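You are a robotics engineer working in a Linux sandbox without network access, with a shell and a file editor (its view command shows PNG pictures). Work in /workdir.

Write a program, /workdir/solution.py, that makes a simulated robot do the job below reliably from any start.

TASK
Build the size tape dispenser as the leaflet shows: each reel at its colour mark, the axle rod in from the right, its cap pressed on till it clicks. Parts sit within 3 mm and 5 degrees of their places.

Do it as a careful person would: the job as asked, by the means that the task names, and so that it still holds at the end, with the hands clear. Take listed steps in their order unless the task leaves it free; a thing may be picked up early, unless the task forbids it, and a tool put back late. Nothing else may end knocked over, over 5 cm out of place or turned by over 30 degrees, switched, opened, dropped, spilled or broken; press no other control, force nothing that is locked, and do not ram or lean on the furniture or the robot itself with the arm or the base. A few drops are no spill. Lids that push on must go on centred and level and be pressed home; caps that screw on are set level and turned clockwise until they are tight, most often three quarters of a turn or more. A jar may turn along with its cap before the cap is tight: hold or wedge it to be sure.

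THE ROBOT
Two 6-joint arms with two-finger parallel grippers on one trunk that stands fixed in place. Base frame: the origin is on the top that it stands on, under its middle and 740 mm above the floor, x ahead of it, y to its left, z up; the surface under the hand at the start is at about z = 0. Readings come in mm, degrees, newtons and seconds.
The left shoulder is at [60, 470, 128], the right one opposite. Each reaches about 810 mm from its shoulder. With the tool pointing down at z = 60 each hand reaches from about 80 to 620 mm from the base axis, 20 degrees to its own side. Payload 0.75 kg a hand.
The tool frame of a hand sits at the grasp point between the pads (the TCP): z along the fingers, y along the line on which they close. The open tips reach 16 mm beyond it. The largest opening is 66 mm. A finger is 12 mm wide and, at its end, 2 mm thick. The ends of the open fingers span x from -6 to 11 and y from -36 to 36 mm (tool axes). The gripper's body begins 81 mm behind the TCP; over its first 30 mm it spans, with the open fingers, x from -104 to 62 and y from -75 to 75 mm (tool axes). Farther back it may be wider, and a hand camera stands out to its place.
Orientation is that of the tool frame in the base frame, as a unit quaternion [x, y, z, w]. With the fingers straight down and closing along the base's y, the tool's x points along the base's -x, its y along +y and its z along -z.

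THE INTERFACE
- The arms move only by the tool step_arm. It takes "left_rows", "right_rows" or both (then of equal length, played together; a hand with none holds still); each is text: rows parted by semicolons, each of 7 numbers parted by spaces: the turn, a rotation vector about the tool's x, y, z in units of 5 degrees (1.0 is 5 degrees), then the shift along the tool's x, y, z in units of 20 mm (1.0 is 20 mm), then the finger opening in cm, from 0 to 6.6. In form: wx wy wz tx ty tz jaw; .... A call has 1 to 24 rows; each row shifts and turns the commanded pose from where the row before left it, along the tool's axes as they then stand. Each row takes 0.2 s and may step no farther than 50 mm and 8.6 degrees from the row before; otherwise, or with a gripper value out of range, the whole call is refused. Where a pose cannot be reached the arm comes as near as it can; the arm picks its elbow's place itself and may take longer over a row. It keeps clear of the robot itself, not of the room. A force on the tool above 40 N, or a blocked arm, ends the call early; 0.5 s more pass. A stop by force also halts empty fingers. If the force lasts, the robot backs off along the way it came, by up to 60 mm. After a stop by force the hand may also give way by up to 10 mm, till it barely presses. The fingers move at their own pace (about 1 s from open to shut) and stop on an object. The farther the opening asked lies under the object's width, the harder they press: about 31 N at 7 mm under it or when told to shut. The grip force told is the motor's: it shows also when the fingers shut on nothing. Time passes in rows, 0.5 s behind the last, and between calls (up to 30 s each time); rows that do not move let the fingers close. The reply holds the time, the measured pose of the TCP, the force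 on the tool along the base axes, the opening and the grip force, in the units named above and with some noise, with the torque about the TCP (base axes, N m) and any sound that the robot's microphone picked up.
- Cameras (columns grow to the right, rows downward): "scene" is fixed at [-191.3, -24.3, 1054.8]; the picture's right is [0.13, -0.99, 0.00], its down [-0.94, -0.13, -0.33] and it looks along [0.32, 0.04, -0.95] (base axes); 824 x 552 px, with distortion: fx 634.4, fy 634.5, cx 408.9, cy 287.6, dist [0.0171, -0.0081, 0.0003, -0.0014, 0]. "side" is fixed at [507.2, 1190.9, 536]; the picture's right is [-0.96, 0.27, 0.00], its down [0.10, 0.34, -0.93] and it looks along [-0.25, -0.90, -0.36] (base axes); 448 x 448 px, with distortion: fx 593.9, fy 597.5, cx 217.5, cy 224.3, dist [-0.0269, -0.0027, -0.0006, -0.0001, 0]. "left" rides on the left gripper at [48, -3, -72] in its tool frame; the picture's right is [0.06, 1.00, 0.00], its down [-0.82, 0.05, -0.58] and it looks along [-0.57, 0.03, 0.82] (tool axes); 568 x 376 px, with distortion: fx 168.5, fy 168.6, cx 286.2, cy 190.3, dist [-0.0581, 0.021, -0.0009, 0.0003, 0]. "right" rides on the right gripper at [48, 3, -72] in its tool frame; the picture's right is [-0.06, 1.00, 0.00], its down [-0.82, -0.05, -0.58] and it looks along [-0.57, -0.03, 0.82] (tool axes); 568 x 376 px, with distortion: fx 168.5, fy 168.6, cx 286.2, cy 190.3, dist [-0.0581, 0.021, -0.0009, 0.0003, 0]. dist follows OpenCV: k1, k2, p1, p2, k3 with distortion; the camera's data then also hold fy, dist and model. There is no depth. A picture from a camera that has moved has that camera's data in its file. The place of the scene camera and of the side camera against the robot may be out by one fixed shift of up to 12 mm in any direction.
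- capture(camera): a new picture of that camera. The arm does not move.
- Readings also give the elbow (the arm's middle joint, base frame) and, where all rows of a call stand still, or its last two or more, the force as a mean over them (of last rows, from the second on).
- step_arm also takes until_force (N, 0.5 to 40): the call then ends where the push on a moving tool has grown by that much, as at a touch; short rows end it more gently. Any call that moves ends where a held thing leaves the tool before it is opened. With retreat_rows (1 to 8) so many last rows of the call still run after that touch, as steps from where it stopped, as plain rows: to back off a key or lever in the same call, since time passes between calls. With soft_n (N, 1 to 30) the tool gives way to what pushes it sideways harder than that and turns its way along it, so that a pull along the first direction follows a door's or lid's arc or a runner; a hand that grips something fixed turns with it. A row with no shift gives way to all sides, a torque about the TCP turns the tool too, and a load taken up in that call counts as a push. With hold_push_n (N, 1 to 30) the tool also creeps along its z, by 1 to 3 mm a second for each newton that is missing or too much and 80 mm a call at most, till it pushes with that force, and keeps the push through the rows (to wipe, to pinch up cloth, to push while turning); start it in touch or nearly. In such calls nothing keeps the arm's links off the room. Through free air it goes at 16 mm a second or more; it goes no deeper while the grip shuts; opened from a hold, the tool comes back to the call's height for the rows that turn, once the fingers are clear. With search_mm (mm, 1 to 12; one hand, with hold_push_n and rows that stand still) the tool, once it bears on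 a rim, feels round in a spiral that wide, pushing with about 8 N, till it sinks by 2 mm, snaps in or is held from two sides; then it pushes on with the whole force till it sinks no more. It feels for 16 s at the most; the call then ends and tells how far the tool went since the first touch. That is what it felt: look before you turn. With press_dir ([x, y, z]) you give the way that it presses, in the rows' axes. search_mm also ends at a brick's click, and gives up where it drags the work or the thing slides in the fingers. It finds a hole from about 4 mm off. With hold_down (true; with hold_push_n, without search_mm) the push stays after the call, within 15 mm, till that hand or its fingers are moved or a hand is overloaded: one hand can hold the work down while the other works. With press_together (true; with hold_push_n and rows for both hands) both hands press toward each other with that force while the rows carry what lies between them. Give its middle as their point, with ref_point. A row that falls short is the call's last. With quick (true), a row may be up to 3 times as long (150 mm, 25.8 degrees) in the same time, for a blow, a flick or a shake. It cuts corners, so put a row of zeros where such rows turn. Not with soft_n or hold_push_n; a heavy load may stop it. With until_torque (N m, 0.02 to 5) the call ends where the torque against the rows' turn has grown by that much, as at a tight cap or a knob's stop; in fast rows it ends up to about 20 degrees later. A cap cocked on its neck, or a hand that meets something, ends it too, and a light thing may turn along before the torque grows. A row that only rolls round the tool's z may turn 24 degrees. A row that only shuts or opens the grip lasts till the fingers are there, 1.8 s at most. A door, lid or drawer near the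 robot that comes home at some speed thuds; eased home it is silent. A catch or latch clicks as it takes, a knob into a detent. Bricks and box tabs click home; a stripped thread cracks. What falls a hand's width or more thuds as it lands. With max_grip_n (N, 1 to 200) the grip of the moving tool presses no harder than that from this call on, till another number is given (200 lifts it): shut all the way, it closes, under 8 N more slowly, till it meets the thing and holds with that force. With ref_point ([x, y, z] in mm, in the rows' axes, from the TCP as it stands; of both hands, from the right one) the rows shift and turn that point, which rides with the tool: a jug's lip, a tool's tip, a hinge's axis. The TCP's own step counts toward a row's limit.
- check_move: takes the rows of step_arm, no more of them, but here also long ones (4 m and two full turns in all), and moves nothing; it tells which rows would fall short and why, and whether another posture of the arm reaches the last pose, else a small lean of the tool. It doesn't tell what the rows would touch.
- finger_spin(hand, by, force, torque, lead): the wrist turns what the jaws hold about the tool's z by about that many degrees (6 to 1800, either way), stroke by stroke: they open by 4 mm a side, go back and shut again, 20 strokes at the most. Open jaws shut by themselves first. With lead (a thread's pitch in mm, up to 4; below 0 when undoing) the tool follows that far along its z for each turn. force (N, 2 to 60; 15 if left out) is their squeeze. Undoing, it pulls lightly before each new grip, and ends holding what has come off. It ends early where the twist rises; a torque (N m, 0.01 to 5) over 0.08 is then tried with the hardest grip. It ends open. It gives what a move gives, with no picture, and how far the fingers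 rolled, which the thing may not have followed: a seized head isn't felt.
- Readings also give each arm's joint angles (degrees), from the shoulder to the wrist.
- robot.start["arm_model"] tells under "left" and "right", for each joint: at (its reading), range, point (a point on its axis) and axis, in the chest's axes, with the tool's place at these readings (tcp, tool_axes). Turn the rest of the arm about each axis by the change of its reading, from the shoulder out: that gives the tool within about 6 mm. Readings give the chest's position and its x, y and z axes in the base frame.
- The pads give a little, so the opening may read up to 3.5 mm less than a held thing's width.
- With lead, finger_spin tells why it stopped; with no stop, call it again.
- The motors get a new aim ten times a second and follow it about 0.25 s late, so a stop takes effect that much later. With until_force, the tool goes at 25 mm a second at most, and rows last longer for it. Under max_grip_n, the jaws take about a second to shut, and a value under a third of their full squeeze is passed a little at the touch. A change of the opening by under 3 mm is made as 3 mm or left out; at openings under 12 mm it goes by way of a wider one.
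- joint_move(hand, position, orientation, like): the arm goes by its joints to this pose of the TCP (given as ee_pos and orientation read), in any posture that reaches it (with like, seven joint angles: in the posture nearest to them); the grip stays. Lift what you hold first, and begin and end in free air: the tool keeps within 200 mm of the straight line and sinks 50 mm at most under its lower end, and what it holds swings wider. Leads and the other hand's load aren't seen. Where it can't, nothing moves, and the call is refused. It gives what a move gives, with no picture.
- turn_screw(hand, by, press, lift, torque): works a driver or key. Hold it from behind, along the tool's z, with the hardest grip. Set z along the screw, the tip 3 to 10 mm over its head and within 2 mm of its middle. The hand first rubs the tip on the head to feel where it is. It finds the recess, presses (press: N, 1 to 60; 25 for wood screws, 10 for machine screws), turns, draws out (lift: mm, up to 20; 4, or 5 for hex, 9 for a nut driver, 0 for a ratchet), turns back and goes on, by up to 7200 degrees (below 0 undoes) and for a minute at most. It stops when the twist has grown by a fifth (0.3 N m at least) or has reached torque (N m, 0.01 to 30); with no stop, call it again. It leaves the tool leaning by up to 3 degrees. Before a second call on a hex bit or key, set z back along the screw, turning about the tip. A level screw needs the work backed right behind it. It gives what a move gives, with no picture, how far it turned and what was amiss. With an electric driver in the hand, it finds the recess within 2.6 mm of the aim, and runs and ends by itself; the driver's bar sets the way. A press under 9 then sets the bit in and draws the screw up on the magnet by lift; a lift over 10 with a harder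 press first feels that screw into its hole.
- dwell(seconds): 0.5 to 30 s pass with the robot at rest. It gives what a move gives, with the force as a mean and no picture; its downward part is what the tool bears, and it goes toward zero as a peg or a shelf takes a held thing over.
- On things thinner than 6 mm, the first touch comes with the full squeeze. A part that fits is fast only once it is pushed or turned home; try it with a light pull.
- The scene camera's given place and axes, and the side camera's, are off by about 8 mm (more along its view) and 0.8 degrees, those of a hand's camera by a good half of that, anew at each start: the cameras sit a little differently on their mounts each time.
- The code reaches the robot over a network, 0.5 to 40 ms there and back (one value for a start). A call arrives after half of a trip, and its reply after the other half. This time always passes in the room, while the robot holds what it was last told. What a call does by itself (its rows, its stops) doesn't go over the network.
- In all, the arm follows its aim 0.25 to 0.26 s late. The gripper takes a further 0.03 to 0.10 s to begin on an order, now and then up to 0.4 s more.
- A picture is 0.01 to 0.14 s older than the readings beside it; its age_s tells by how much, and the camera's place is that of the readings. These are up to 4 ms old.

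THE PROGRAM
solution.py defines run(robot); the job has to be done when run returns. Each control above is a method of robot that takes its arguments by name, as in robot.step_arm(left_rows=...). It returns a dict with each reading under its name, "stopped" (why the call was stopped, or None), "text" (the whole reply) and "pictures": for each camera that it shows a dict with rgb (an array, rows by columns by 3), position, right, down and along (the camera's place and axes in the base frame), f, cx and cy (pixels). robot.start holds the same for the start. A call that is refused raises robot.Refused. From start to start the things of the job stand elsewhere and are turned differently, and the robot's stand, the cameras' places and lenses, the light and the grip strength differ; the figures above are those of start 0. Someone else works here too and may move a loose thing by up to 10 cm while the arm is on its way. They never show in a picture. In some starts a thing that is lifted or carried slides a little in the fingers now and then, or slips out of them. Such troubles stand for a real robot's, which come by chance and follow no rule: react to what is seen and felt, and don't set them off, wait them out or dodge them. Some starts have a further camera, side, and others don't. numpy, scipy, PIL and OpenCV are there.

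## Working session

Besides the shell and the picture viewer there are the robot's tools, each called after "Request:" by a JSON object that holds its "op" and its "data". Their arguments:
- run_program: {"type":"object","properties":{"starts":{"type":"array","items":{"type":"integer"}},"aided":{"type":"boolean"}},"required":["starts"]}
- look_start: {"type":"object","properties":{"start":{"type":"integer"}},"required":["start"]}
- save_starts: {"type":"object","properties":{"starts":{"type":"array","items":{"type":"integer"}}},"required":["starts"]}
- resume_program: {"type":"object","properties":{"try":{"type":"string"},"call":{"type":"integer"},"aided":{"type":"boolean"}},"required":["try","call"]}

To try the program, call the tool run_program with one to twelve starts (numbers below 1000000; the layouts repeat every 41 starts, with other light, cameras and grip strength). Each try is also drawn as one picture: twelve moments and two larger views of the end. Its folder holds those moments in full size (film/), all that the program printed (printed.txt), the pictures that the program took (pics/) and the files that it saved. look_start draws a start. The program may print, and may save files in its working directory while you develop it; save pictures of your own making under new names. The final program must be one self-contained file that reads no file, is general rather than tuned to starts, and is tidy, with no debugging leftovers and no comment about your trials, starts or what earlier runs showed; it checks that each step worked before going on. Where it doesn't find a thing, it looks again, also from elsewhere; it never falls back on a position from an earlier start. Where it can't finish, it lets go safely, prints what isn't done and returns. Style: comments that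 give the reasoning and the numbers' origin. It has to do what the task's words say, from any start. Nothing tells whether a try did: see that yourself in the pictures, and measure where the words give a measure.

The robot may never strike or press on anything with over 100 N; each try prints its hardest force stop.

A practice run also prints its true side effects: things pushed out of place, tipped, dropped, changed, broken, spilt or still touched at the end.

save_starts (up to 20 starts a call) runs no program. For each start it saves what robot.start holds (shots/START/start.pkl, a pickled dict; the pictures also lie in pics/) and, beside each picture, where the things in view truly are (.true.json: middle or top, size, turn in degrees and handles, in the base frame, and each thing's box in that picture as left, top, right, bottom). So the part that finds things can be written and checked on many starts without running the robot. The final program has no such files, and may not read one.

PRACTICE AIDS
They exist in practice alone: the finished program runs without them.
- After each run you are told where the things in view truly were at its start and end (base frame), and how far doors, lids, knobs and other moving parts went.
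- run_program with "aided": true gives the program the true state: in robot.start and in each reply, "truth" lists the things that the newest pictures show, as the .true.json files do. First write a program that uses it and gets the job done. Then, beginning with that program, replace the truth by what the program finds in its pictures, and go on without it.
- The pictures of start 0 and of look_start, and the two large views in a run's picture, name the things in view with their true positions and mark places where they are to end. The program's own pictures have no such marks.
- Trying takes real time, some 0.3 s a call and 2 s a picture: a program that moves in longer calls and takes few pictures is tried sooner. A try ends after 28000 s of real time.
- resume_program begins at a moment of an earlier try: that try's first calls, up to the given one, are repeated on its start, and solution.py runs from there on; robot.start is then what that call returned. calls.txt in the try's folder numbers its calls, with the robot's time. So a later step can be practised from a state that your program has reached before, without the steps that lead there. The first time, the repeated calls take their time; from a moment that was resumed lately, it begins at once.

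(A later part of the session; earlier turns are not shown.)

```bash
cd /workdir; ls; ls src dev; wc -l src/*; cat dev/build.sh; cat dev/run1.py; cat dev/debug.py
```

```text
__pycache__
dev
pics
runs
shots
solution.py
src
start0
v
dev:
arm1.py
build.sh
cal0.py
camposes.pkl
common.py
core.py
debug.py
exp1.py
exp10.py
exp2.py
exp3.py
exp4.py
exp5.py
exp6.py
exp7.py
exp8.py
exp9.py
fin.py
final.py
fing.pkl
fing1.py
fing2.py
fing3.py
fing4.py
hist.py
layouts.py
lib0.py
mont.py
moves.py
off.py
old_shapes.py
old_vision.py
resume.sh
run1.py
segs0.pkl
spots.py
spots2.py
spots3.py
stats.py
t.py
t2.py
t3.py
tune.py
tv.py

src:
10_geometry.py
20_vision.py
30_shapes.py
40_hand.py
50_arm.py
60_setup.py
70_bench.py
80_job.py
90_run.py
   129 src/10_geometry.py
   458 src/20_vision.py
   142 src/30_shapes.py
   100 src/40_hand.py
   215 src/50_arm.py
    71 src/60_setup.py
   430 src/70_bench.py
   458 src/80_job.py
   131 src/90_run.py
  2134 total
#!/bin/bash
# build.sh extra.py : sources + debugging + extra
cd /workdir; cat src/[1-9]*.py dev/debug.py ${1:+dev/$1} > solution.py; python -m py_compile solution.py && echo built
_Job=Job
def run(robot):
    robot=Spy(robot)
    job=restore(robot,STATE) if 'STATE' in globals() else Job(robot)
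    try:
        job.build()
    except (Trouble, robot.Refused) as trouble:
        print('Giving up: %s.' % trouble)
    job.finish()
    undone = [part.name for part in job.parts if part.width and not part.seated]
    print('Not seen in place: %s.' % ', '.join(undone) if undone else 'The dispenser is built.', DEV['calls'], DEV['time'])
    r=robot.capture(camera='scene'); r=robot.dwell(seconds=0.5)
    if r.get('truth'): pickle.dump(r['truth'],open('end.pkl','wb'))


# ---- development only ----
import pickle, time, os
from PIL import Image
np.set_printoptions(precision=2, suppress=True, linewidth=220)
DEV = dict(n=0, calls=0, time=0, truth=None)
def note(*a):
    print('[%d %ds]' % (DEV['calls'], DEV['time']), *[('%.2f' % x if isinstance(x, (float, np.floating)) else x) for x in a], flush=True)
def trace(tag, pics, bodies, ground='table'):
    pics = pics if isinstance(pics, list) else [pics]
    DEV['n'] += 1
    os.makedirs('tr', exist_ok=True)
    names = {id(v): k for k, v in globals().items() if isinstance(v, Shape)}
    names.update({id(v): 'REELS["%s"]' % k for k, v in REELS.items()})
    def on(b): return None if b.on is None else ('p', pics.index(b.on)) if b.on in pics else ('b', bodies.index(b.on)) if b.on in bodies else None
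    pickle.dump(dict(tag=tag, ground=ground, pics=[{k: v for k, v in p.__dict__.items() if k not in ('features', '_tints', 'blind', 'rgb')} | dict(blind=np.packbits(p.blind), png=cv2.imencode('.png', p.rgb)[1]) for p in pics],
                     bodies=[dict(shape=names.get(id(b.shape)) or b.shape.__dict__, T=b.T, sigma=b.sigma, used=b.used, on=on(b), seen=b.seen, match=b.match) for b in bodies], truth=DEV['truth']), open('tr/%03d.pkl' % DEV['n'], 'wb'))
    note('  #%d' % DEV['n'], tag, ' '.join('%s%d/%d' % (names.get(id(b.shape), '?').replace('REELS["', '')[:3], b.seen, 100*b.match) for b in bodies if b.used and b.seen))
class Spy:
    def __init__(self, robot): self._r = robot; self.start = robot.start; self.Refused = robot.Refused
    def __getattr__(self, name):
        f = getattr(self._r, name)
        def call(**k):
            r = f(**k); DEV['calls'] += 1
            DEV['time'] = r.get('time', DEV['time'])
            if r.get('truth'): DEV['truth'] = r['truth']
            extra = {a: b for a, b in r.items() if not a.startswith(('left_', 'right_', 'chest', 'left joints', 'right joints')) and a not in ('text', 'time', 'truth', 'pictures', 'stops so far') and b}
            if extra: note('   reply', name, extra)
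            return r
        return call
def checkpoint(job, tag):
    r = job.robot
    job.robot = None
    for a in job.arms: a.robot = None; a.reply = {k: v for k, v in a.reply.items() if k not in ('pictures', 'truth')}
    names = {id(v): k for k, v in globals().items() if isinstance(v, Shape)}
    names.update({id(v): 'REELS["%s"]' % k for k, v in REELS.items()})
    import io
    class P(pickle.Pickler):
        def persistent_id(self, o):
            if isinstance(o, Shape) and id(o) in names: return names[id(o)]
            if isinstance(o, type) and o.__name__ in ('Job', 'Arm', 'Part', 'Shape'): return o.__name__
    f = io.BytesIO(); P(f, 2).dump(job)
    open('cp_%04d_%s.pkl' % (DEV['calls'], tag), 'wb').write(f.getvalue())
    job.robot = r
    for a in job.arms: a.robot = r
    note('checkpoint', tag)
def restore(robot, data):
    import io, base64
    class U(pickle.Unpickler):
        def persistent_load(self, name): return eval(name)
    job = U(io.BytesIO(base64.b64decode(data))).load()
    job.robot = robot
    for a in job.arms:
        a.robot = robot
        if not hasattr(a, 'heard'): a.heard = []
    if 'patch' in globals(): patch(job)
    return job
import sys
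class Quiet:
    """Notes go to a file, so the tool's reply stays short."""
    def __init__(self): self.f=open('log.txt','w')
    def write(self,s): self.f.write(s); self.f.flush()
    def flush(self): pass
def note(*a):
    if 'log' not in DEV: DEV['log']=Quiet()
    print('[%d %ds]' % (DEV['calls'], DEV['time']), *[('%.2f' % x if isinstance(x, (float, np.floating)) else x) for x in a], file=DEV['log'])
    if a[0] in ('TROUBLE',): print('[%d]' % DEV['calls'], *a)
def truths():
    return '; '.join('%s %s y%d t%d'%(e['name'].split()[-1],np.array(e['centre']).astype(int),e.get('yaw',0),e.get('tilt',0)) for e in DEV['truth'] or [] if e['name'].split()[-1] not in ('shorts','t-shirt','leaflet'))
```

```bash
cd /workdir; cat src/10_geometry.py src/20_vision.py
```

```text
import cv2
import numpy as np
from scipy.optimize import least_squares, linear_sum_assignment
from scipy.spatial.transform import Rotation

# ---------------------------------------------------------------------------
# Poses (4 x 4, mm and degrees)
# ---------------------------------------------------------------------------

norm = np.linalg.norm
inv = np.linalg.inv


def unit(v):
    v = np.asarray(v, float)
    return v / np.maximum(norm(v, axis=-1, keepdims=True), 1e-9)


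def pose(position=(0, 0, 0), axes=None):
    T = np.eye(4)
    T[:3, 3] = position
    if axes is not None:
        T[:3, :3] = axes
    return T


def shift(x=0.0, y=0.0, z=0.0):
    return pose((x, y, z))


def turn(axis, degrees):
    return pose(axes=Rotation.from_euler(axis, degrees, degrees=True).as_matrix())


def step_pose(v):
    """The pose of a shift v[:3] and a rotation vector v[3:]."""
    return pose(v[:3], Rotation.from_rotvec(np.radians(v[3:6])).as_matrix())


def pose_step(T):
    """The inverse of step_pose."""
    return np.r_[T[:3, 3], np.degrees(Rotation.from_matrix(T[:3, :3]).as_rotvec())]


def apply(T, points):
    return np.asarray(points, float) @ T[:3, :3].T + T[:3, 3]


def yaw_of(T):
    return np.degrees(np.arctan2(T[1, 0], T[0, 0]))


def angle_between(a, b):
    return np.degrees(np.arccos(np.clip(unit(a) @ unit(b), -1, 1)))


def between(A, B, share):
    """The pose that lies this share of the straight way from A to B."""
    return A @ step_pose(share * pose_step(inv(A) @ B))


def level_pose(x, y, yaw):
    return shift(x, y) @ turn('z', yaw)


def flattened(T):
    return level_pose(T[0, 3], T[1, 3], yaw_of(T))


def spun(T, toward):
    """T turned about its own y till its z points as nearly as can be toward a direction."""
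    x, _, z = np.asarray(toward, float) @ T[:3, :3]
    return T @ turn('y', np.degrees(np.arctan2(x, z)))


UP = np.array([0.0, 0.0, 1.0])
# Fingers straight down, closing along y.
DOWN = pose(axes=np.diag([-1.0, 1.0, -1.0]))

# ---------------------------------------------------------------------------
# The arms' links, from robot.start['arm_model'] with all joints turned to zero.
# Joints: waist, shoulder, elbow, forearm roll, wrist pitch, wrist roll.
# ---------------------------------------------------------------------------

UPPER_ARM, FOREARM, HAND = np.array([59.55, 0.0, 300.0]), 300.0, 199.8
JOINT_LOW = np.array([-175, -104, 2, -175, -105, -175.0])
JOINT_HIGH = np.array([175, 70, 178, 175, 126, 175.0])


def joint_frames(shoulder, q):
    """The frames behind each joint, and the tool's last."""
    frames, T = [], pose(shoulder)
    links = (np.zeros(3), np.zeros(3), UPPER_ARM, np.zeros(3), (0, 0, FOREARM), np.zeros(3))
    for link, about_y, a in zip(links, (0, 1, 1, 0, 1, 0), np.radians(q)):
        c, s = np.cos(a), np.sin(a)
        T = T @ pose(link, [[c, 0, s], [0, 1, 0], [-s, 0, c]] if about_y else [[c, -s, 0], [s, c, 0], [0, 0, 1]])
        frames.append(T)
    return frames + [T @ shift(z=HAND)]


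def forward(shoulder, q):
    return joint_frames(shoulder, q)[-1]


def backward(shoulder, T, near=None):
    """Joint angles for a tool pose, with the elbow up; out of reach, the arm is straight.

    Of the wrist's two postures it takes the one nearer to the angles near, else the usual one.
    """
    wrist = T[:3, 3] - HAND * T[:3, 2] - shoulder
    upper, crook = norm(UPPER_ARM), np.arctan2(UPPER_ARM[0], UPPER_ARM[2])
    bend = np.arccos(np.clip((wrist @ wrist - upper ** 2 - FOREARM ** 2) / (2 * upper * FOREARM), -1, 1))
    lean = np.arctan2(norm(wrist[:2]), wrist[2]) - np.arctan2(FOREARM * np.sin(bend), upper + FOREARM * np.cos(bend))
    q = np.degrees([np.arctan2(wrist[1], wrist[0]), lean - crook, bend + crook])
    R = (turn('z', q[0]) @ turn('y', q[1] + q[2]))[:3, :3].T @ T[:3, :3]
    angles = np.degrees([np.arctan2(R[1, 2], R[0, 2]), np.arccos(np.clip(R[2, 2], -1, 1)),
                         np.arctan2(R[2, 1], -R[2, 0])])
    flipped = (angles * [1, -1, 1] + [0, 180, 0] + 720) % 360 - 180
    if near is not None and norm(flipped - near[3:]) < norm(angles - near[3:]):
        angles = flipped
    return np.r_[q, angles]


def jacobian(shoulder, q):
    """How the TCP shifts (mm) and turns (degrees), in the room's axes, per degree of each joint."""
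    frames = joint_frames(shoulder, q)
    axes = np.array([F[:3, 1 if about_y else 2] for F, about_y in zip(frames, (0, 1, 1, 0, 1, 0))])
    levers = np.array([frames[-1][:3, 3] - F[:3, 3] for F in frames[:6]])
    return np.c_[np.radians(np.cross(axes, levers)), axes].T


# ---------------------------------------------------------------------------
# Pictures and the fitting of shapes to their edges
# ---------------------------------------------------------------------------

# Colours (RGB) of the materials' upward faces as the hand cameras show them.
PAINT = dict(table=(165, 165, 150), walnut=(142, 90, 60), groove=(45, 25, 15),
             ply=(205, 172, 115), rack=(75, 76, 80), board=(165, 130, 86),
             red=(178, 53, 54), yellow=(228, 184, 59), green=(60, 127, 73),
             blue=(68, 93, 158), tape=(200, 195, 180), orange=(187, 91, 28),
             brass=(125, 89, 28), steel=(120, 118, 114), black=(34, 32, 32),
             knob=(58, 56, 56), hole=(40, 30, 20))
MATERIALS = list(PAINT)
VAGUE = ('groove', 'hole', 'tape', 'steel')     # no colour to go by
# Brightness, red against green and yellow against blue. Brightness counts
# least, as shadows change it most.
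OPPONENT = np.array([[1 / 6, 1 / 6, 1 / 6], [1.2, -1.2, 0], [0.45, 0.45, -0.9]], np.float32)
PAINT_FEATURES = np.array([PAINT[m] for m in MATERIALS], float) @ OPPONENT.T


def tint_of(rgb):
    rgb = np.log(np.asarray(rgb, np.float32) + 10)
    return np.stack([rgb.mean(-1), rgb[..., 0] - rgb[..., 1], rgb[..., 1] - rgb[..., 2]], -1)


class Picture:
    """One camera picture with its lens; T is the camera's pose (x right, y down, z along)."""

    def __init__(self, data):
        self.rgb = np.asarray(data['rgb'])
        self.height, self.width = self.rgb.shape[:2]
        self.focal = np.array([data['f'], data.get('fy', data['f'])], float)
        self.centre = np.array([data['cx'], data['cy']], float)
        self.dist = np.array(data.get('dist', np.zeros(5)), float)
        axes = np.c_[data['right'], data['down'], data['along']]
        self.T = pose(data['position'], Rotation.from_matrix(axes).as_matrix())
        self.features = cv2.GaussianBlur(self.rgb.astype(np.float32) @ OPPONENT.T, (0, 0), 0.6)
        self.blind = np.zeros((self.height, self.width), bool)
        # A fit may move the camera by about sigma along and about the axes of pivot.
        self.pivot, self.sigma = self.T.copy(), np.zeros(6)
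        self._tints = None

    def move(self, M):
        self.T, self.pivot = M @ self.T, M @ self.pivot

    def _distort(self, xy):
        k1, k2, p1, p2, k3 = self.dist
        x, y = xy[..., 0], xy[..., 1]
        r2 = np.minimum(x * x + y * y, 6.0)     # the polynomial holds inside the picture only
        gain = 1 + r2 * (k1 + r2 * (k2 + r2 * k3))
        return np.stack([x * gain + 2 * p1 * x * y + p2 * (r2 + 2 * x * x),
                         y * gain + p1 * (r2 + 2 * y * y) + 2 * p2 * x * y], -1)

    def pixels(self, local):
        """Pixels of points given in the camera's own axes."""
        xy = local[..., :2] / np.maximum(local[..., 2:], 1.0)
        return self._distort(xy) * self.focal + self.centre

    def project(self, points):
        return self.pixels(apply(inv(self.T), points))

    def rays(self, uv):
        """Unit directions of the rays through pixels, in the room's axes."""
        want = (np.asarray(uv, float) - self.centre) / self.focal
        xy = want.copy()
        for _ in range(12):
            xy += 0.8 * (want - self._distort(xy))
        return unit(np.concatenate([xy, np.ones_like(xy[..., :1])], -1)) @ self.T[:3, :3].T

    def on_level(self, uv, z):
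        """Where the rays through pixels meet the level plane at height z."""
        d = self.rays(uv)
        return self.T[:3, 3] + d * (z - self.T[2, 3]) / np.minimum(d[..., 2:], -1e-6)

    def sample(self, uv, image=None):
        """Values between the pixels; uv is rows x columns x 2."""
        uv = uv.astype(np.float32)
        return cv2.remap(self.features if image is None else image, uv[..., 0], uv[..., 1],
                         cv2.INTER_LINEAR, borderMode=cv2.BORDER_REPLICATE)

    def shows(self, uv, margin=3):
        """Which pixels lie inside the picture and not behind the hand's own fingers."""
        u, v = uv[..., 0], uv[..., 1]
        inside = (u > margin) & (u < self.width - 1 - margin) & (v > margin) & (v < self.height - 1 - margin)
        return inside & ~self.blind[np.where(inside, v, 0).astype(int), np.where(inside, u, 0).astype(int)]

    def tints(self):
        """Log brightness and log colour ratios, balanced so that the grey table has its usual colour."""
        if self._tints is None:
            tints, table = tint_of(cv2.GaussianBlur(self.rgb, (0, 0), 0.8)), tint_of(PAINT['table'])
            grid = np.stack(np.meshgrid(np.arange(0, 480, 12), np.arange(-480, 481, 12), [0]), -1).reshape(-1, 3)
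            grid = grid[(grid - self.T[:3, 3]) @ self.T[:3, 2] > 20]
            uv = self.project(grid)
            u, v = uv[self.shows(uv)].astype(int).T
            grey = tints[v, u]
            grey = grey[(norm(grey[:, 1:] - table[1:], axis=1) < 0.22) & (grey[:, 0] > table[0] - 0.6)]
            self._tints = tints + (table - np.median(grey, 0) if len(grey) > 40 else 0)
        return self._tints


class Shape:
    """A rigid shape of boxes and cylinders, with sample points along their edges."""

    def __init__(self):
        self.boxes, self.rounds = [], []
        self.points, self.tangents = np.zeros((0, 3)), np.zeros((0, 3))

    def line(self, a, b, spacing=3.0):
        a, b = np.array(a, float), np.array(b, float)
        n = max(1, int(round(norm(b - a) / spacing)))
        self.points = np.r_[self.points, a + (b - a) * ((np.arange(n) + 0.5) / n)[:, None]]
        self.tangents = np.r_[self.tangents, np.tile(unit(b - a), (n, 1))]

    def box(self, xs, ys, zs, material, spacing=3.0):
        """A box between the given bounds; without a spacing it only hides what is behind it."""
        self.boxes.append((np.array([xs, ys, zs], float).T, MATERIALS.index(material)))
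        if spacing:
            for i in (0, 1):
                for j in (0, 1):
                    self.line((xs[0], ys[i], zs[j]), (xs[1], ys[i], zs[j]), spacing)
                    self.line((xs[i], ys[0], zs[j]), (xs[i], ys[1], zs[j]), spacing)
                    self.line((xs[i], ys[j], zs[0]), (xs[i], ys[j], zs[1]), spacing)
        return self

    def round(self, radius, ys, material, x=0.0, z=0.0, spacing=2.0):
        """A cylinder along y through (x, z)."""
        self.rounds.append((radius, np.array(ys, float), np.array([x, 0, z], float),
                            MATERIALS.index(material), spacing))
        if spacing:
            a = np.linspace(0, 2 * np.pi, max(12, int(2 * np.pi * radius / spacing)), endpoint=False)
            for y in ys if abs(ys[1] - ys[0]) > 0.2 else ys[:1]:
                self.points = np.r_[self.points, np.c_[x + radius * np.cos(a), 0 * a + y, z + radius * np.sin(a)]]
                self.tangents = np.r_[self.tangents, np.c_[-np.sin(a), 0 * a, np.cos(a)]]
        return self

    def join(self, other, offset):
        """Adds the solids of another shape, shifted by offset."""
        self.points = np.r_[self.points, other.points + offset]
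        self.boxes += [(bounds + offset, material) for bounds, material in other.boxes]
        self.rounds += [(radius, ys + offset[1], middle + offset * [1, 0, 1], material, None)
                        for radius, ys, middle, material, _ in other.rounds]

    def edges(self, eye):
        """The edge samples, with the cylinders' outlines as seen from eye."""
        points, tangents = [self.points], [self.tangents]
        for radius, ys, middle, _, spacing in self.rounds:
            n = int((ys[1] - ys[0]) / spacing) if spacing else 0
            to_eye = (eye - middle)[[0, 2]]
            if n == 0 or norm(to_eye) < 1.05 * radius:
                continue
            y = ys[0] + (ys[1] - ys[0]) * (np.arange(n) + 0.5) / n
            for side in (-1, 1):
                a = np.arctan2(to_eye[1], to_eye[0]) + side * np.arccos(radius / norm(to_eye))
                points.append(middle + np.c_[0 * y + radius * np.cos(a), y, 0 * y + radius * np.sin(a)])
                tangents.append(np.tile([0.0, 1.0, 0.0], (n, 1)))
        return np.concatenate(points), np.concatenate(tangents)

    def cast(self, eye, rays):
        """Distance, material and surface normal of the first hit of each ray."""
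        rays = np.where(np.abs(rays) < 1e-9, 1e-9, rays)
        depth, paint, normal = np.full(len(rays), np.inf), np.zeros(len(rays), int), np.zeros((len(rays), 3))
        for bounds, material in self.boxes:
            t = (bounds[:, None, :] - eye) / rays
            enter = t.min(0)
            near = enter.max(1)
            hit = np.flatnonzero((near < t.max(0).min(1)) & (near > 0) & (near < depth))
            axis = enter[hit].argmax(1)
            depth[hit], paint[hit], normal[hit] = near[hit], material, 0
            normal[hit, axis] = -np.sign(rays[hit, axis])
        for radius, ys, middle, material, _ in self.rounds:
            o, d = (eye - middle)[[0, 2]], rays[:, [0, 2]]
            a, b = (d * d).sum(1), d @ o
            square = b * b - a * (o @ o - radius ** 2)
            root = np.sqrt(np.maximum(square, 0))
            t = (ys[:, None] - eye[1]) / rays[:, 1]
            side, end = (-b - root) / a, t.min(0)
            near = np.maximum(side, end)
            hit = np.flatnonzero((square > 0) & (near < np.minimum((-b + root) / a, t.max(0)))
                                 & (near > 0) & (near < depth))
            depth[hit], paint[hit] = near[hit], material
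            outward = (eye - middle + rays[hit] * near[hit, None]) * [1, 0, 1] / radius
            normal[hit] = np.where((side > end)[hit, None], outward, -np.sign(rays[hit]) * [0, 1, 0])
        return depth, paint, normal

    def distance(self, points, enough):
        """How far each point lies outside the shape; beyond enough, only roughly."""
        if len(self.points):
            rough = np.maximum(self.points.min(0) - points, points - self.points.max(0)).max(1)
            if rough.min() > enough:
                return rough
        gaps = [np.maximum(bounds[0] - points, points - bounds[1]) for bounds, _ in self.boxes]
        gaps += [np.c_[norm((points - middle)[:, [0, 2]], axis=1) - radius,
                       np.maximum(ys[0] - points[:, 1], points[:, 1] - ys[1])] for radius, ys, middle, _, _ in self.rounds]
        return np.min([norm(np.maximum(g, 0), axis=1) + np.minimum(g.max(1), 0) for g in gaps], 0)


class Body:
    """A shape at a pose, for one fit.

    sigma: how far it may be off, along and about its own axes (0: not at all).
    on: a body that it sits in, or a picture whose hand holds it; it moves with that.
    used: False if it only hides other things.
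    """

    def __init__(self, shape, T, sigma=(0,) * 6, on=None, used=True):
        self.shape, self.T, self.sigma = shape, T.copy(), np.array(sigma, float)
        self.on, self.used = on, used
        self.seen, self.match, self.spread = 0, 0.0, self.sigma

    @property
    def pivot(self):
        return self.T

    def move(self, M):
        self.T = M @ self.T


def look_through(pic, bodies, uv, ground):
    """Distance and expected colour of what the pixels uv show."""
    eye, rays = pic.T[:3, 3], pic.rays(uv)
    depth = np.full(len(uv), 1e4)
    paint, normal = np.full(len(uv), MATERIALS.index(ground)), np.tile([0.0, 0.0, 1.0], (len(uv), 1))
    for body in bodies:
        d, m, n = body.shape.cast(apply(inv(body.T), eye), rays @ body.T[:3, :3])
        hit = d < depth
        depth[hit], paint[hit], normal[hit] = d[hit], m[hit], n[hit] @ body.T[:3, :3].T
    # The light comes from above: upright faces show about half as bright.
    shade = 0.55 + 0.45 * np.clip(normal[:, 2], -0.3, 1)
    return depth, PAINT_FEATURES[paint] * shade[:, None]


def visible_edges(pic, bodies, ground):
    """The edge samples in view: owner, point, pixel normal and expected colour step."""
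    eye = pic.T[:3, 3]
    owner, points, tangents = [], [], []
    for i, body in enumerate(bodies):
        if body.used:
            p, t = body.shape.edges(apply(inv(body.T), eye))
            owner.append(np.full(len(p), i))
            points.append(apply(body.T, p))
            tangents.append(t @ body.T[:3, :3].T)
    owner, points, tangents = map(np.concatenate, (owner, points, tangents))
    uv = pic.project(points)
    along = pic.project(points + tangents) - uv
    keep = pic.shows(uv) & ((points - eye) @ pic.T[:3, 2] > 15)
    # An edge seen end on says little; of samples that crowd in one place, one is enough.
    keep &= norm(np.cross(tangents, unit(points - eye)), axis=1) > 0.2
    owner, points, uv, along = owner[keep], points[keep], uv[keep], unit(along[keep])
    across = np.c_[-along[:, 1], along[:, 0]]
    across *= np.where(across @ [0.8, 0.6] < 0, -1, 1)[:, None]
    offsets = np.array([-0.15, 0.15, -1.3, 1.3])
    depth, colour = look_through(pic, bodies, (uv + offsets[:, None, None] * across).reshape(-1, 2), ground)
    depth, colour = depth.reshape(4, -1), colour.reshape(4, -1, 3)
    step, wide_step = colour[1] - colour[0], colour[3] - colour[2]
    size = norm(step, axis=1)
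    keep = (depth[:2].min(0) > norm(points - eye, axis=1) - 3.5) & (size > 12)
    # Where a second edge runs within the blur, the two cannot be told apart.
    keep &= norm(wide_step - step, axis=1) < 0.6 * size
    cell = np.c_[np.floor(uv / 2), np.round(across * 1.2)][keep]
    index = np.flatnonzero(keep)[np.unique(cell, axis=0, return_index=True)[1]]
    return owner[index], points[index], across[index], step[index]


def edge_strength(pic, uv, across, step, reach):
    """How well the picture shows the expected colour step, every half pixel across each edge."""
    offsets = np.arange(-reach - 1.5, reach + 1.6, 0.5)
    line = uv[:, None] + offsets[None, :, None] * across[:, None]
    along = np.c_[across[:, 1], -across[:, 0]][:, None]
    profile = (pic.sample(line - along) + pic.sample(line) + pic.sample(line + along)) / 3
    change = profile[:, 4:] - profile[:, :-4]
    # Steps count in proportion to the brightness about them, so shadows do no harm.
    light = 95 / (15 + profile[..., 0].max(1))
    strength = np.einsum('nkc,nc->nk', change, unit(step)) * (light / np.sqrt(45 * norm(step, axis=1)))[:, None]
    return offsets[2:-2], np.where(pic.shows(line[:, 2:-2], 1), strength, 0)


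def nearest_edges(pic, uv, across, step, reach):
    """For each sample the offset (pixels) of the likeliest edge and its weight (0: none)."""
    offsets, strength = edge_strength(pic, uv, across, step, reach)
    middle = strength[:, 1:-1]
    peak = (middle >= strength[:, :-2]) & (middle > strength[:, 2:]) & (middle > 0.1)
    merit = np.where(peak, np.sqrt(np.clip(middle, 0, 0.8)) * np.exp(-0.5 * (offsets[1:-1] / reach) ** 2), 0)
    k, n = merit.argmax(1) + 1, np.arange(len(uv))
    a, b, c = strength[n, k - 1], strength[n, k], strength[n, k + 1]
    offset = offsets[k] + 0.25 * (a - c) / np.minimum(a - 2 * b + c, -1e-6) * (merit.max(1) > 0)
    return offset, np.where(merit.max(1) > 0, np.clip(b / 0.4, 0, 1), 0)


def twist(points, T):
    """How points move (n x 3 x 6) with small steps (mm, degrees) along and about the axes of T."""
    axes = T[:3, :3].T
    turning = np.radians(np.cross(axes[None], (points - T[:3, 3])[:, None]))
    return np.concatenate([np.broadcast_to(axes, turning.shape), turning], 1).transpose(0, 2, 1)


def move_all(things, steps):
    """Moves each picture and body by its own step and by that of what carries it."""
    moves = [t.pivot @ step_pose(step) @ inv(t.pivot) for t, step in zip(things, steps)]
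    for thing, move in zip(things, moves):
        carrier = getattr(thing, 'on', None)
        thing.move(moves[things.index(carrier)] @ move if carrier in things else move)


def fit(pictures, bodies, reaches=(6, 4, 2.5, 1.5), ground='table'):
    """Moves the cameras and the bodies till the bodies' edges lie on those of the pictures.

    Each pass looks for edges within its reach (pixels). Afterwards each body tells how
    many of its samples were in view (seen), what share was found (match) and how sure
    its pose is (spread, covariance).
    """
    things = pictures + bodies
    sigma = np.concatenate([t.sigma for t in things])
    free = sigma > 0
    total = np.zeros(len(sigma))
    for reach in reaches:
        parts = []
        for pic in pictures:
            owner, points, across, step = visible_edges(pic, bodies, ground)
            if len(owner) == 0:
                continue
            uv = pic.project(points)
            slope = np.stack([((pic.project(points + 0.1 * e) - uv) * across).sum(1) * 10 for e in np.eye(3)], 1)
            J = np.zeros((len(uv), len(things), 6))
            J[:, things.index(pic)] = -np.einsum('nc,ncd->nd', slope, twist(points, pic.pivot))
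            for i, body in enumerate(bodies):
                mine = owner == i
                for moved in (body, body.on):
                    if moved in things:
                        J[mine, things.index(moved)] += np.einsum('nc,ncd->nd', slope[mine],
                                                                  twist(points[mine], moved.pivot))
            # The shapes are true to about 0.3 mm, which near the lens is more than a pixel.
            scale = np.hypot(1, 0.3 * norm(slope, axis=1))
            offset, weight = nearest_edges(pic, uv, across, step, reach + 0.5)
            parts.append((owner, J.reshape(len(uv), -1)[:, free] / scale[:, None], offset / scale, weight))
        if not parts:
            break
        owner, J, offset, weight = map(np.concatenate, zip(*parts))
        x = np.zeros(free.sum())
        # Neighbouring samples err alike, so each counts as if it were 1.2 pixels unsure.
        for width in reach * np.array([1.0, 0.6, 0.4, 0.3, 0.3, 0.3]):
            w = weight / (1 + ((offset - J @ x) / max(width, 0.5)) ** 2) ** 2 / 1.2 ** 2
            H = (J.T * w) @ J + np.diag(sigma[free] ** -2.0)
            x = np.linalg.solve(H, (J.T * w) @ offset - total[free] / sigma[free] ** 2)
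        change, covariance = np.zeros(len(sigma)), np.zeros((len(sigma), len(sigma)))
        change[free], covariance[np.ix_(free, free)] = x, inv(H)
        total += change
        move_all(things, change.reshape(-1, 6))
        for i, thing in enumerate(things):
            thing.covariance = covariance[6 * i:6 * i + 6, 6 * i:6 * i + 6]
            thing.spread = np.sqrt(np.diag(thing.covariance))
        found = (weight > 0.3) & (np.abs(offset - J @ x) < 0.9)
        for i, body in enumerate(bodies):
            body.seen = int((owner == i).sum())
            body.match = found[owner == i].sum() / max(body.seen, 1)


def search(pic, bodies, ground='table', tries=2500):
    """Brings the camera and the first body near their fit from far off: random trial poses,
    narrowed down on ever sharper copies of the picture. Bodies that sit in the first go along."""
    main = bodies[0]
    riders = [i for i, b in enumerate(bodies) if b is main or b.on is main]
    owner, points, across, step = visible_edges(pic, bodies, ground)
    random = np.random.default_rng(0)
    index = random.permutation(np.flatnonzero(np.isin(owner, riders)))[:260]
    if len(index) < 6:
        return
    points, across, step = points[index], across[index], step[index]
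    sigma = np.r_[pic.sigma * (main.on is not pic), main.sigma]

    def moves(trials, T):
        M = np.tile(np.eye(4), (len(trials), 1, 1))
        M[:, :3, :3], M[:, :3, 3] = Rotation.from_rotvec(np.radians(trials[:, 3:])).as_matrix(), trials[:, :3]
        return T @ M @ inv(T)

    def project(trials):
        M = inv(moves(trials[:, :6], pic.pivot) @ pic.T) @ moves(trials[:, 6:], main.T)
        return pic.pixels(points @ M[:, :3, :3].transpose(0, 2, 1) + M[:, None, :3, 3])

    trials = np.r_[np.zeros((1, 12)), 1.2 * random.normal(size=(tries, 12))] * (sigma > 0)
    # The blur matches the spacing of the trials, in pixels.
    scatter = np.median(norm(project(trials[1:200] * sigma) - pic.project(points), axis=2))
    for width in (0.45, 0.25, 0.14, 0.08, 0.04):
        blur = float(np.clip(0.45 * width * scatter, 0.8, 4.0))
        image = cv2.GaussianBlur(pic.features, (0, 0), blur)
        uv = project(trials * sigma)
        low, high = pic.sample(uv - 1.2 * blur * across, image), pic.sample(uv + 1.2 * blur * across, image)
        light = 95 / (15 + np.maximum(low[..., 0], high[..., 0]))
        strength = ((high - low) * unit(step)).sum(2) * light / np.sqrt(45 * norm(step, axis=1))
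        score = np.where(pic.shows(uv, 1), np.clip(strength, -0.2, 0.6), 0.05).mean(1) - 0.001 * (trials ** 2).sum(1)
        best = trials[np.argsort(-score)[:40]]
        trials = np.r_[best, np.repeat(best, tries // 80, 0)]
        trials[40:] += 0.6 * width * random.normal(size=trials[40:].shape) * (sigma > 0)
    steps = np.zeros((1 + len(bodies), 6))
    steps[:2] = (best[0] * sigma).reshape(2, 6)
    move_all([pic] + bodies, steps)


def likeness(tints, material):
    """From 0 to 1: how much tints look like the material, lit or in shade."""
    paint = tint_of(PAINT[material])
    off = tints - paint
    bright = np.maximum(np.maximum(off[..., 0] - 0.2, -0.7 - off[..., 0]), 0) / 0.2
    # Strong colours fade or deepen with the light far more than their hue changes.
    depth, hue = norm(paint[1:]), unit(paint[1:] + 1e-3)
    along = off[..., 1:] @ hue / (0.08 + 0.27 * depth)
    aside = off[..., 1:] @ np.array([-hue[1], hue[0]]) / (0.07 + 0.07 * depth)
    return np.exp(-0.5 * (bright ** 2 + along ** 2 + aside ** 2)).astype(np.float32)


def spot(pic, shape, T, level, radius, yaws=(0,), cell=2.0, most=3):
    """Looks for a shape within radius of the pose T, turned about the upright by any of yaws.

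    The picture is flattened onto the plane at height level and compared with the shape's
    colours, which also have to end at its outline. Gives the best few as (score, pose).
    """
    extent = int(norm(shape.points, axis=1).max() * 1.25 / cell) + 6
    span = extent + int(radius / cell)
    steps = np.arange(-span, span + 1) * cell
    ground = np.stack(np.meshgrid(T[0, 3] + steps, T[1, 3] + steps, [level], indexing='ij'), -1)[:, :, 0]
    eye, uv = pic.T[:3, 3], pic.project(ground)
    shown = (pic.shows(uv, 1) & ((ground - eye) @ pic.T[:3, 2] > 20)).astype(np.float32)
    tints = pic.sample(uv, pic.tints())
    middle = slice(span - extent, span + extent + 1)
    rays = unit(ground[middle, middle] - eye).reshape(-1, 3)
    maps, scores, poses = {}, [], []

    def total(image, mask):
        return cv2.matchTemplate(image, mask.astype(np.float32), cv2.TM_CCORR)

    for yaw in yaws:
        poses.append(pose(T[:3, 3], (turn('z', yaw) @ T)[:3, :3]))
        depth, paint, _ = shape.cast(apply(inv(poses[-1]), eye), rays @ poses[-1][:3, :3])
        paint = np.where(np.isfinite(depth), paint, -1).reshape(2 * extent + 1, -1)
        counts = {m: (paint == i).sum() for i, m in enumerate(MATERIALS) if m not in VAGUE and (paint == i).any()}
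        if not counts:
            return []
        for m in counts:
            if m not in maps:
                maps[m] = likeness(tints, m) * shown
        inner = np.isin(paint, [MATERIALS.index(m) for m in counts])
        away = cv2.distanceTransform((paint < 0).astype(np.uint8), cv2.DIST_L2, 3) * cell
        rim = (away > 3) & (away < 12)
        # What is out of view counts for nothing, but at least half has to be in view.
        inside = sum(total(maps[m], paint == MATERIALS.index(m)) for m in counts)
        inside /= np.maximum(total(shown, inner), 0.5 * inner.sum()) + 0.1 * inner.sum()
        outside = total(maps[max(counts, key=counts.get)], rim) / np.maximum(total(shown, rim), 0.3 * rim.sum())
        scores.append(inside - outside)
    turned, score = np.argmax(scores, 0), np.max(scores, 0)
    x, y = np.meshgrid(*[steps[extent:len(steps) - extent]] * 2, indexing='ij')
    score[np.hypot(x, y) > radius + cell] = -1
    found = []
    for _ in range(most):
        k = np.unravel_index(score.argmax(), score.shape)
        if score[k] > 0.1:
            found.append((float(score[k]), shift(x[k], y[k]) @ poses[turned[k]]))
        score[np.hypot(x - x[k], y - y[k]) < 22] = -1
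    return found
```

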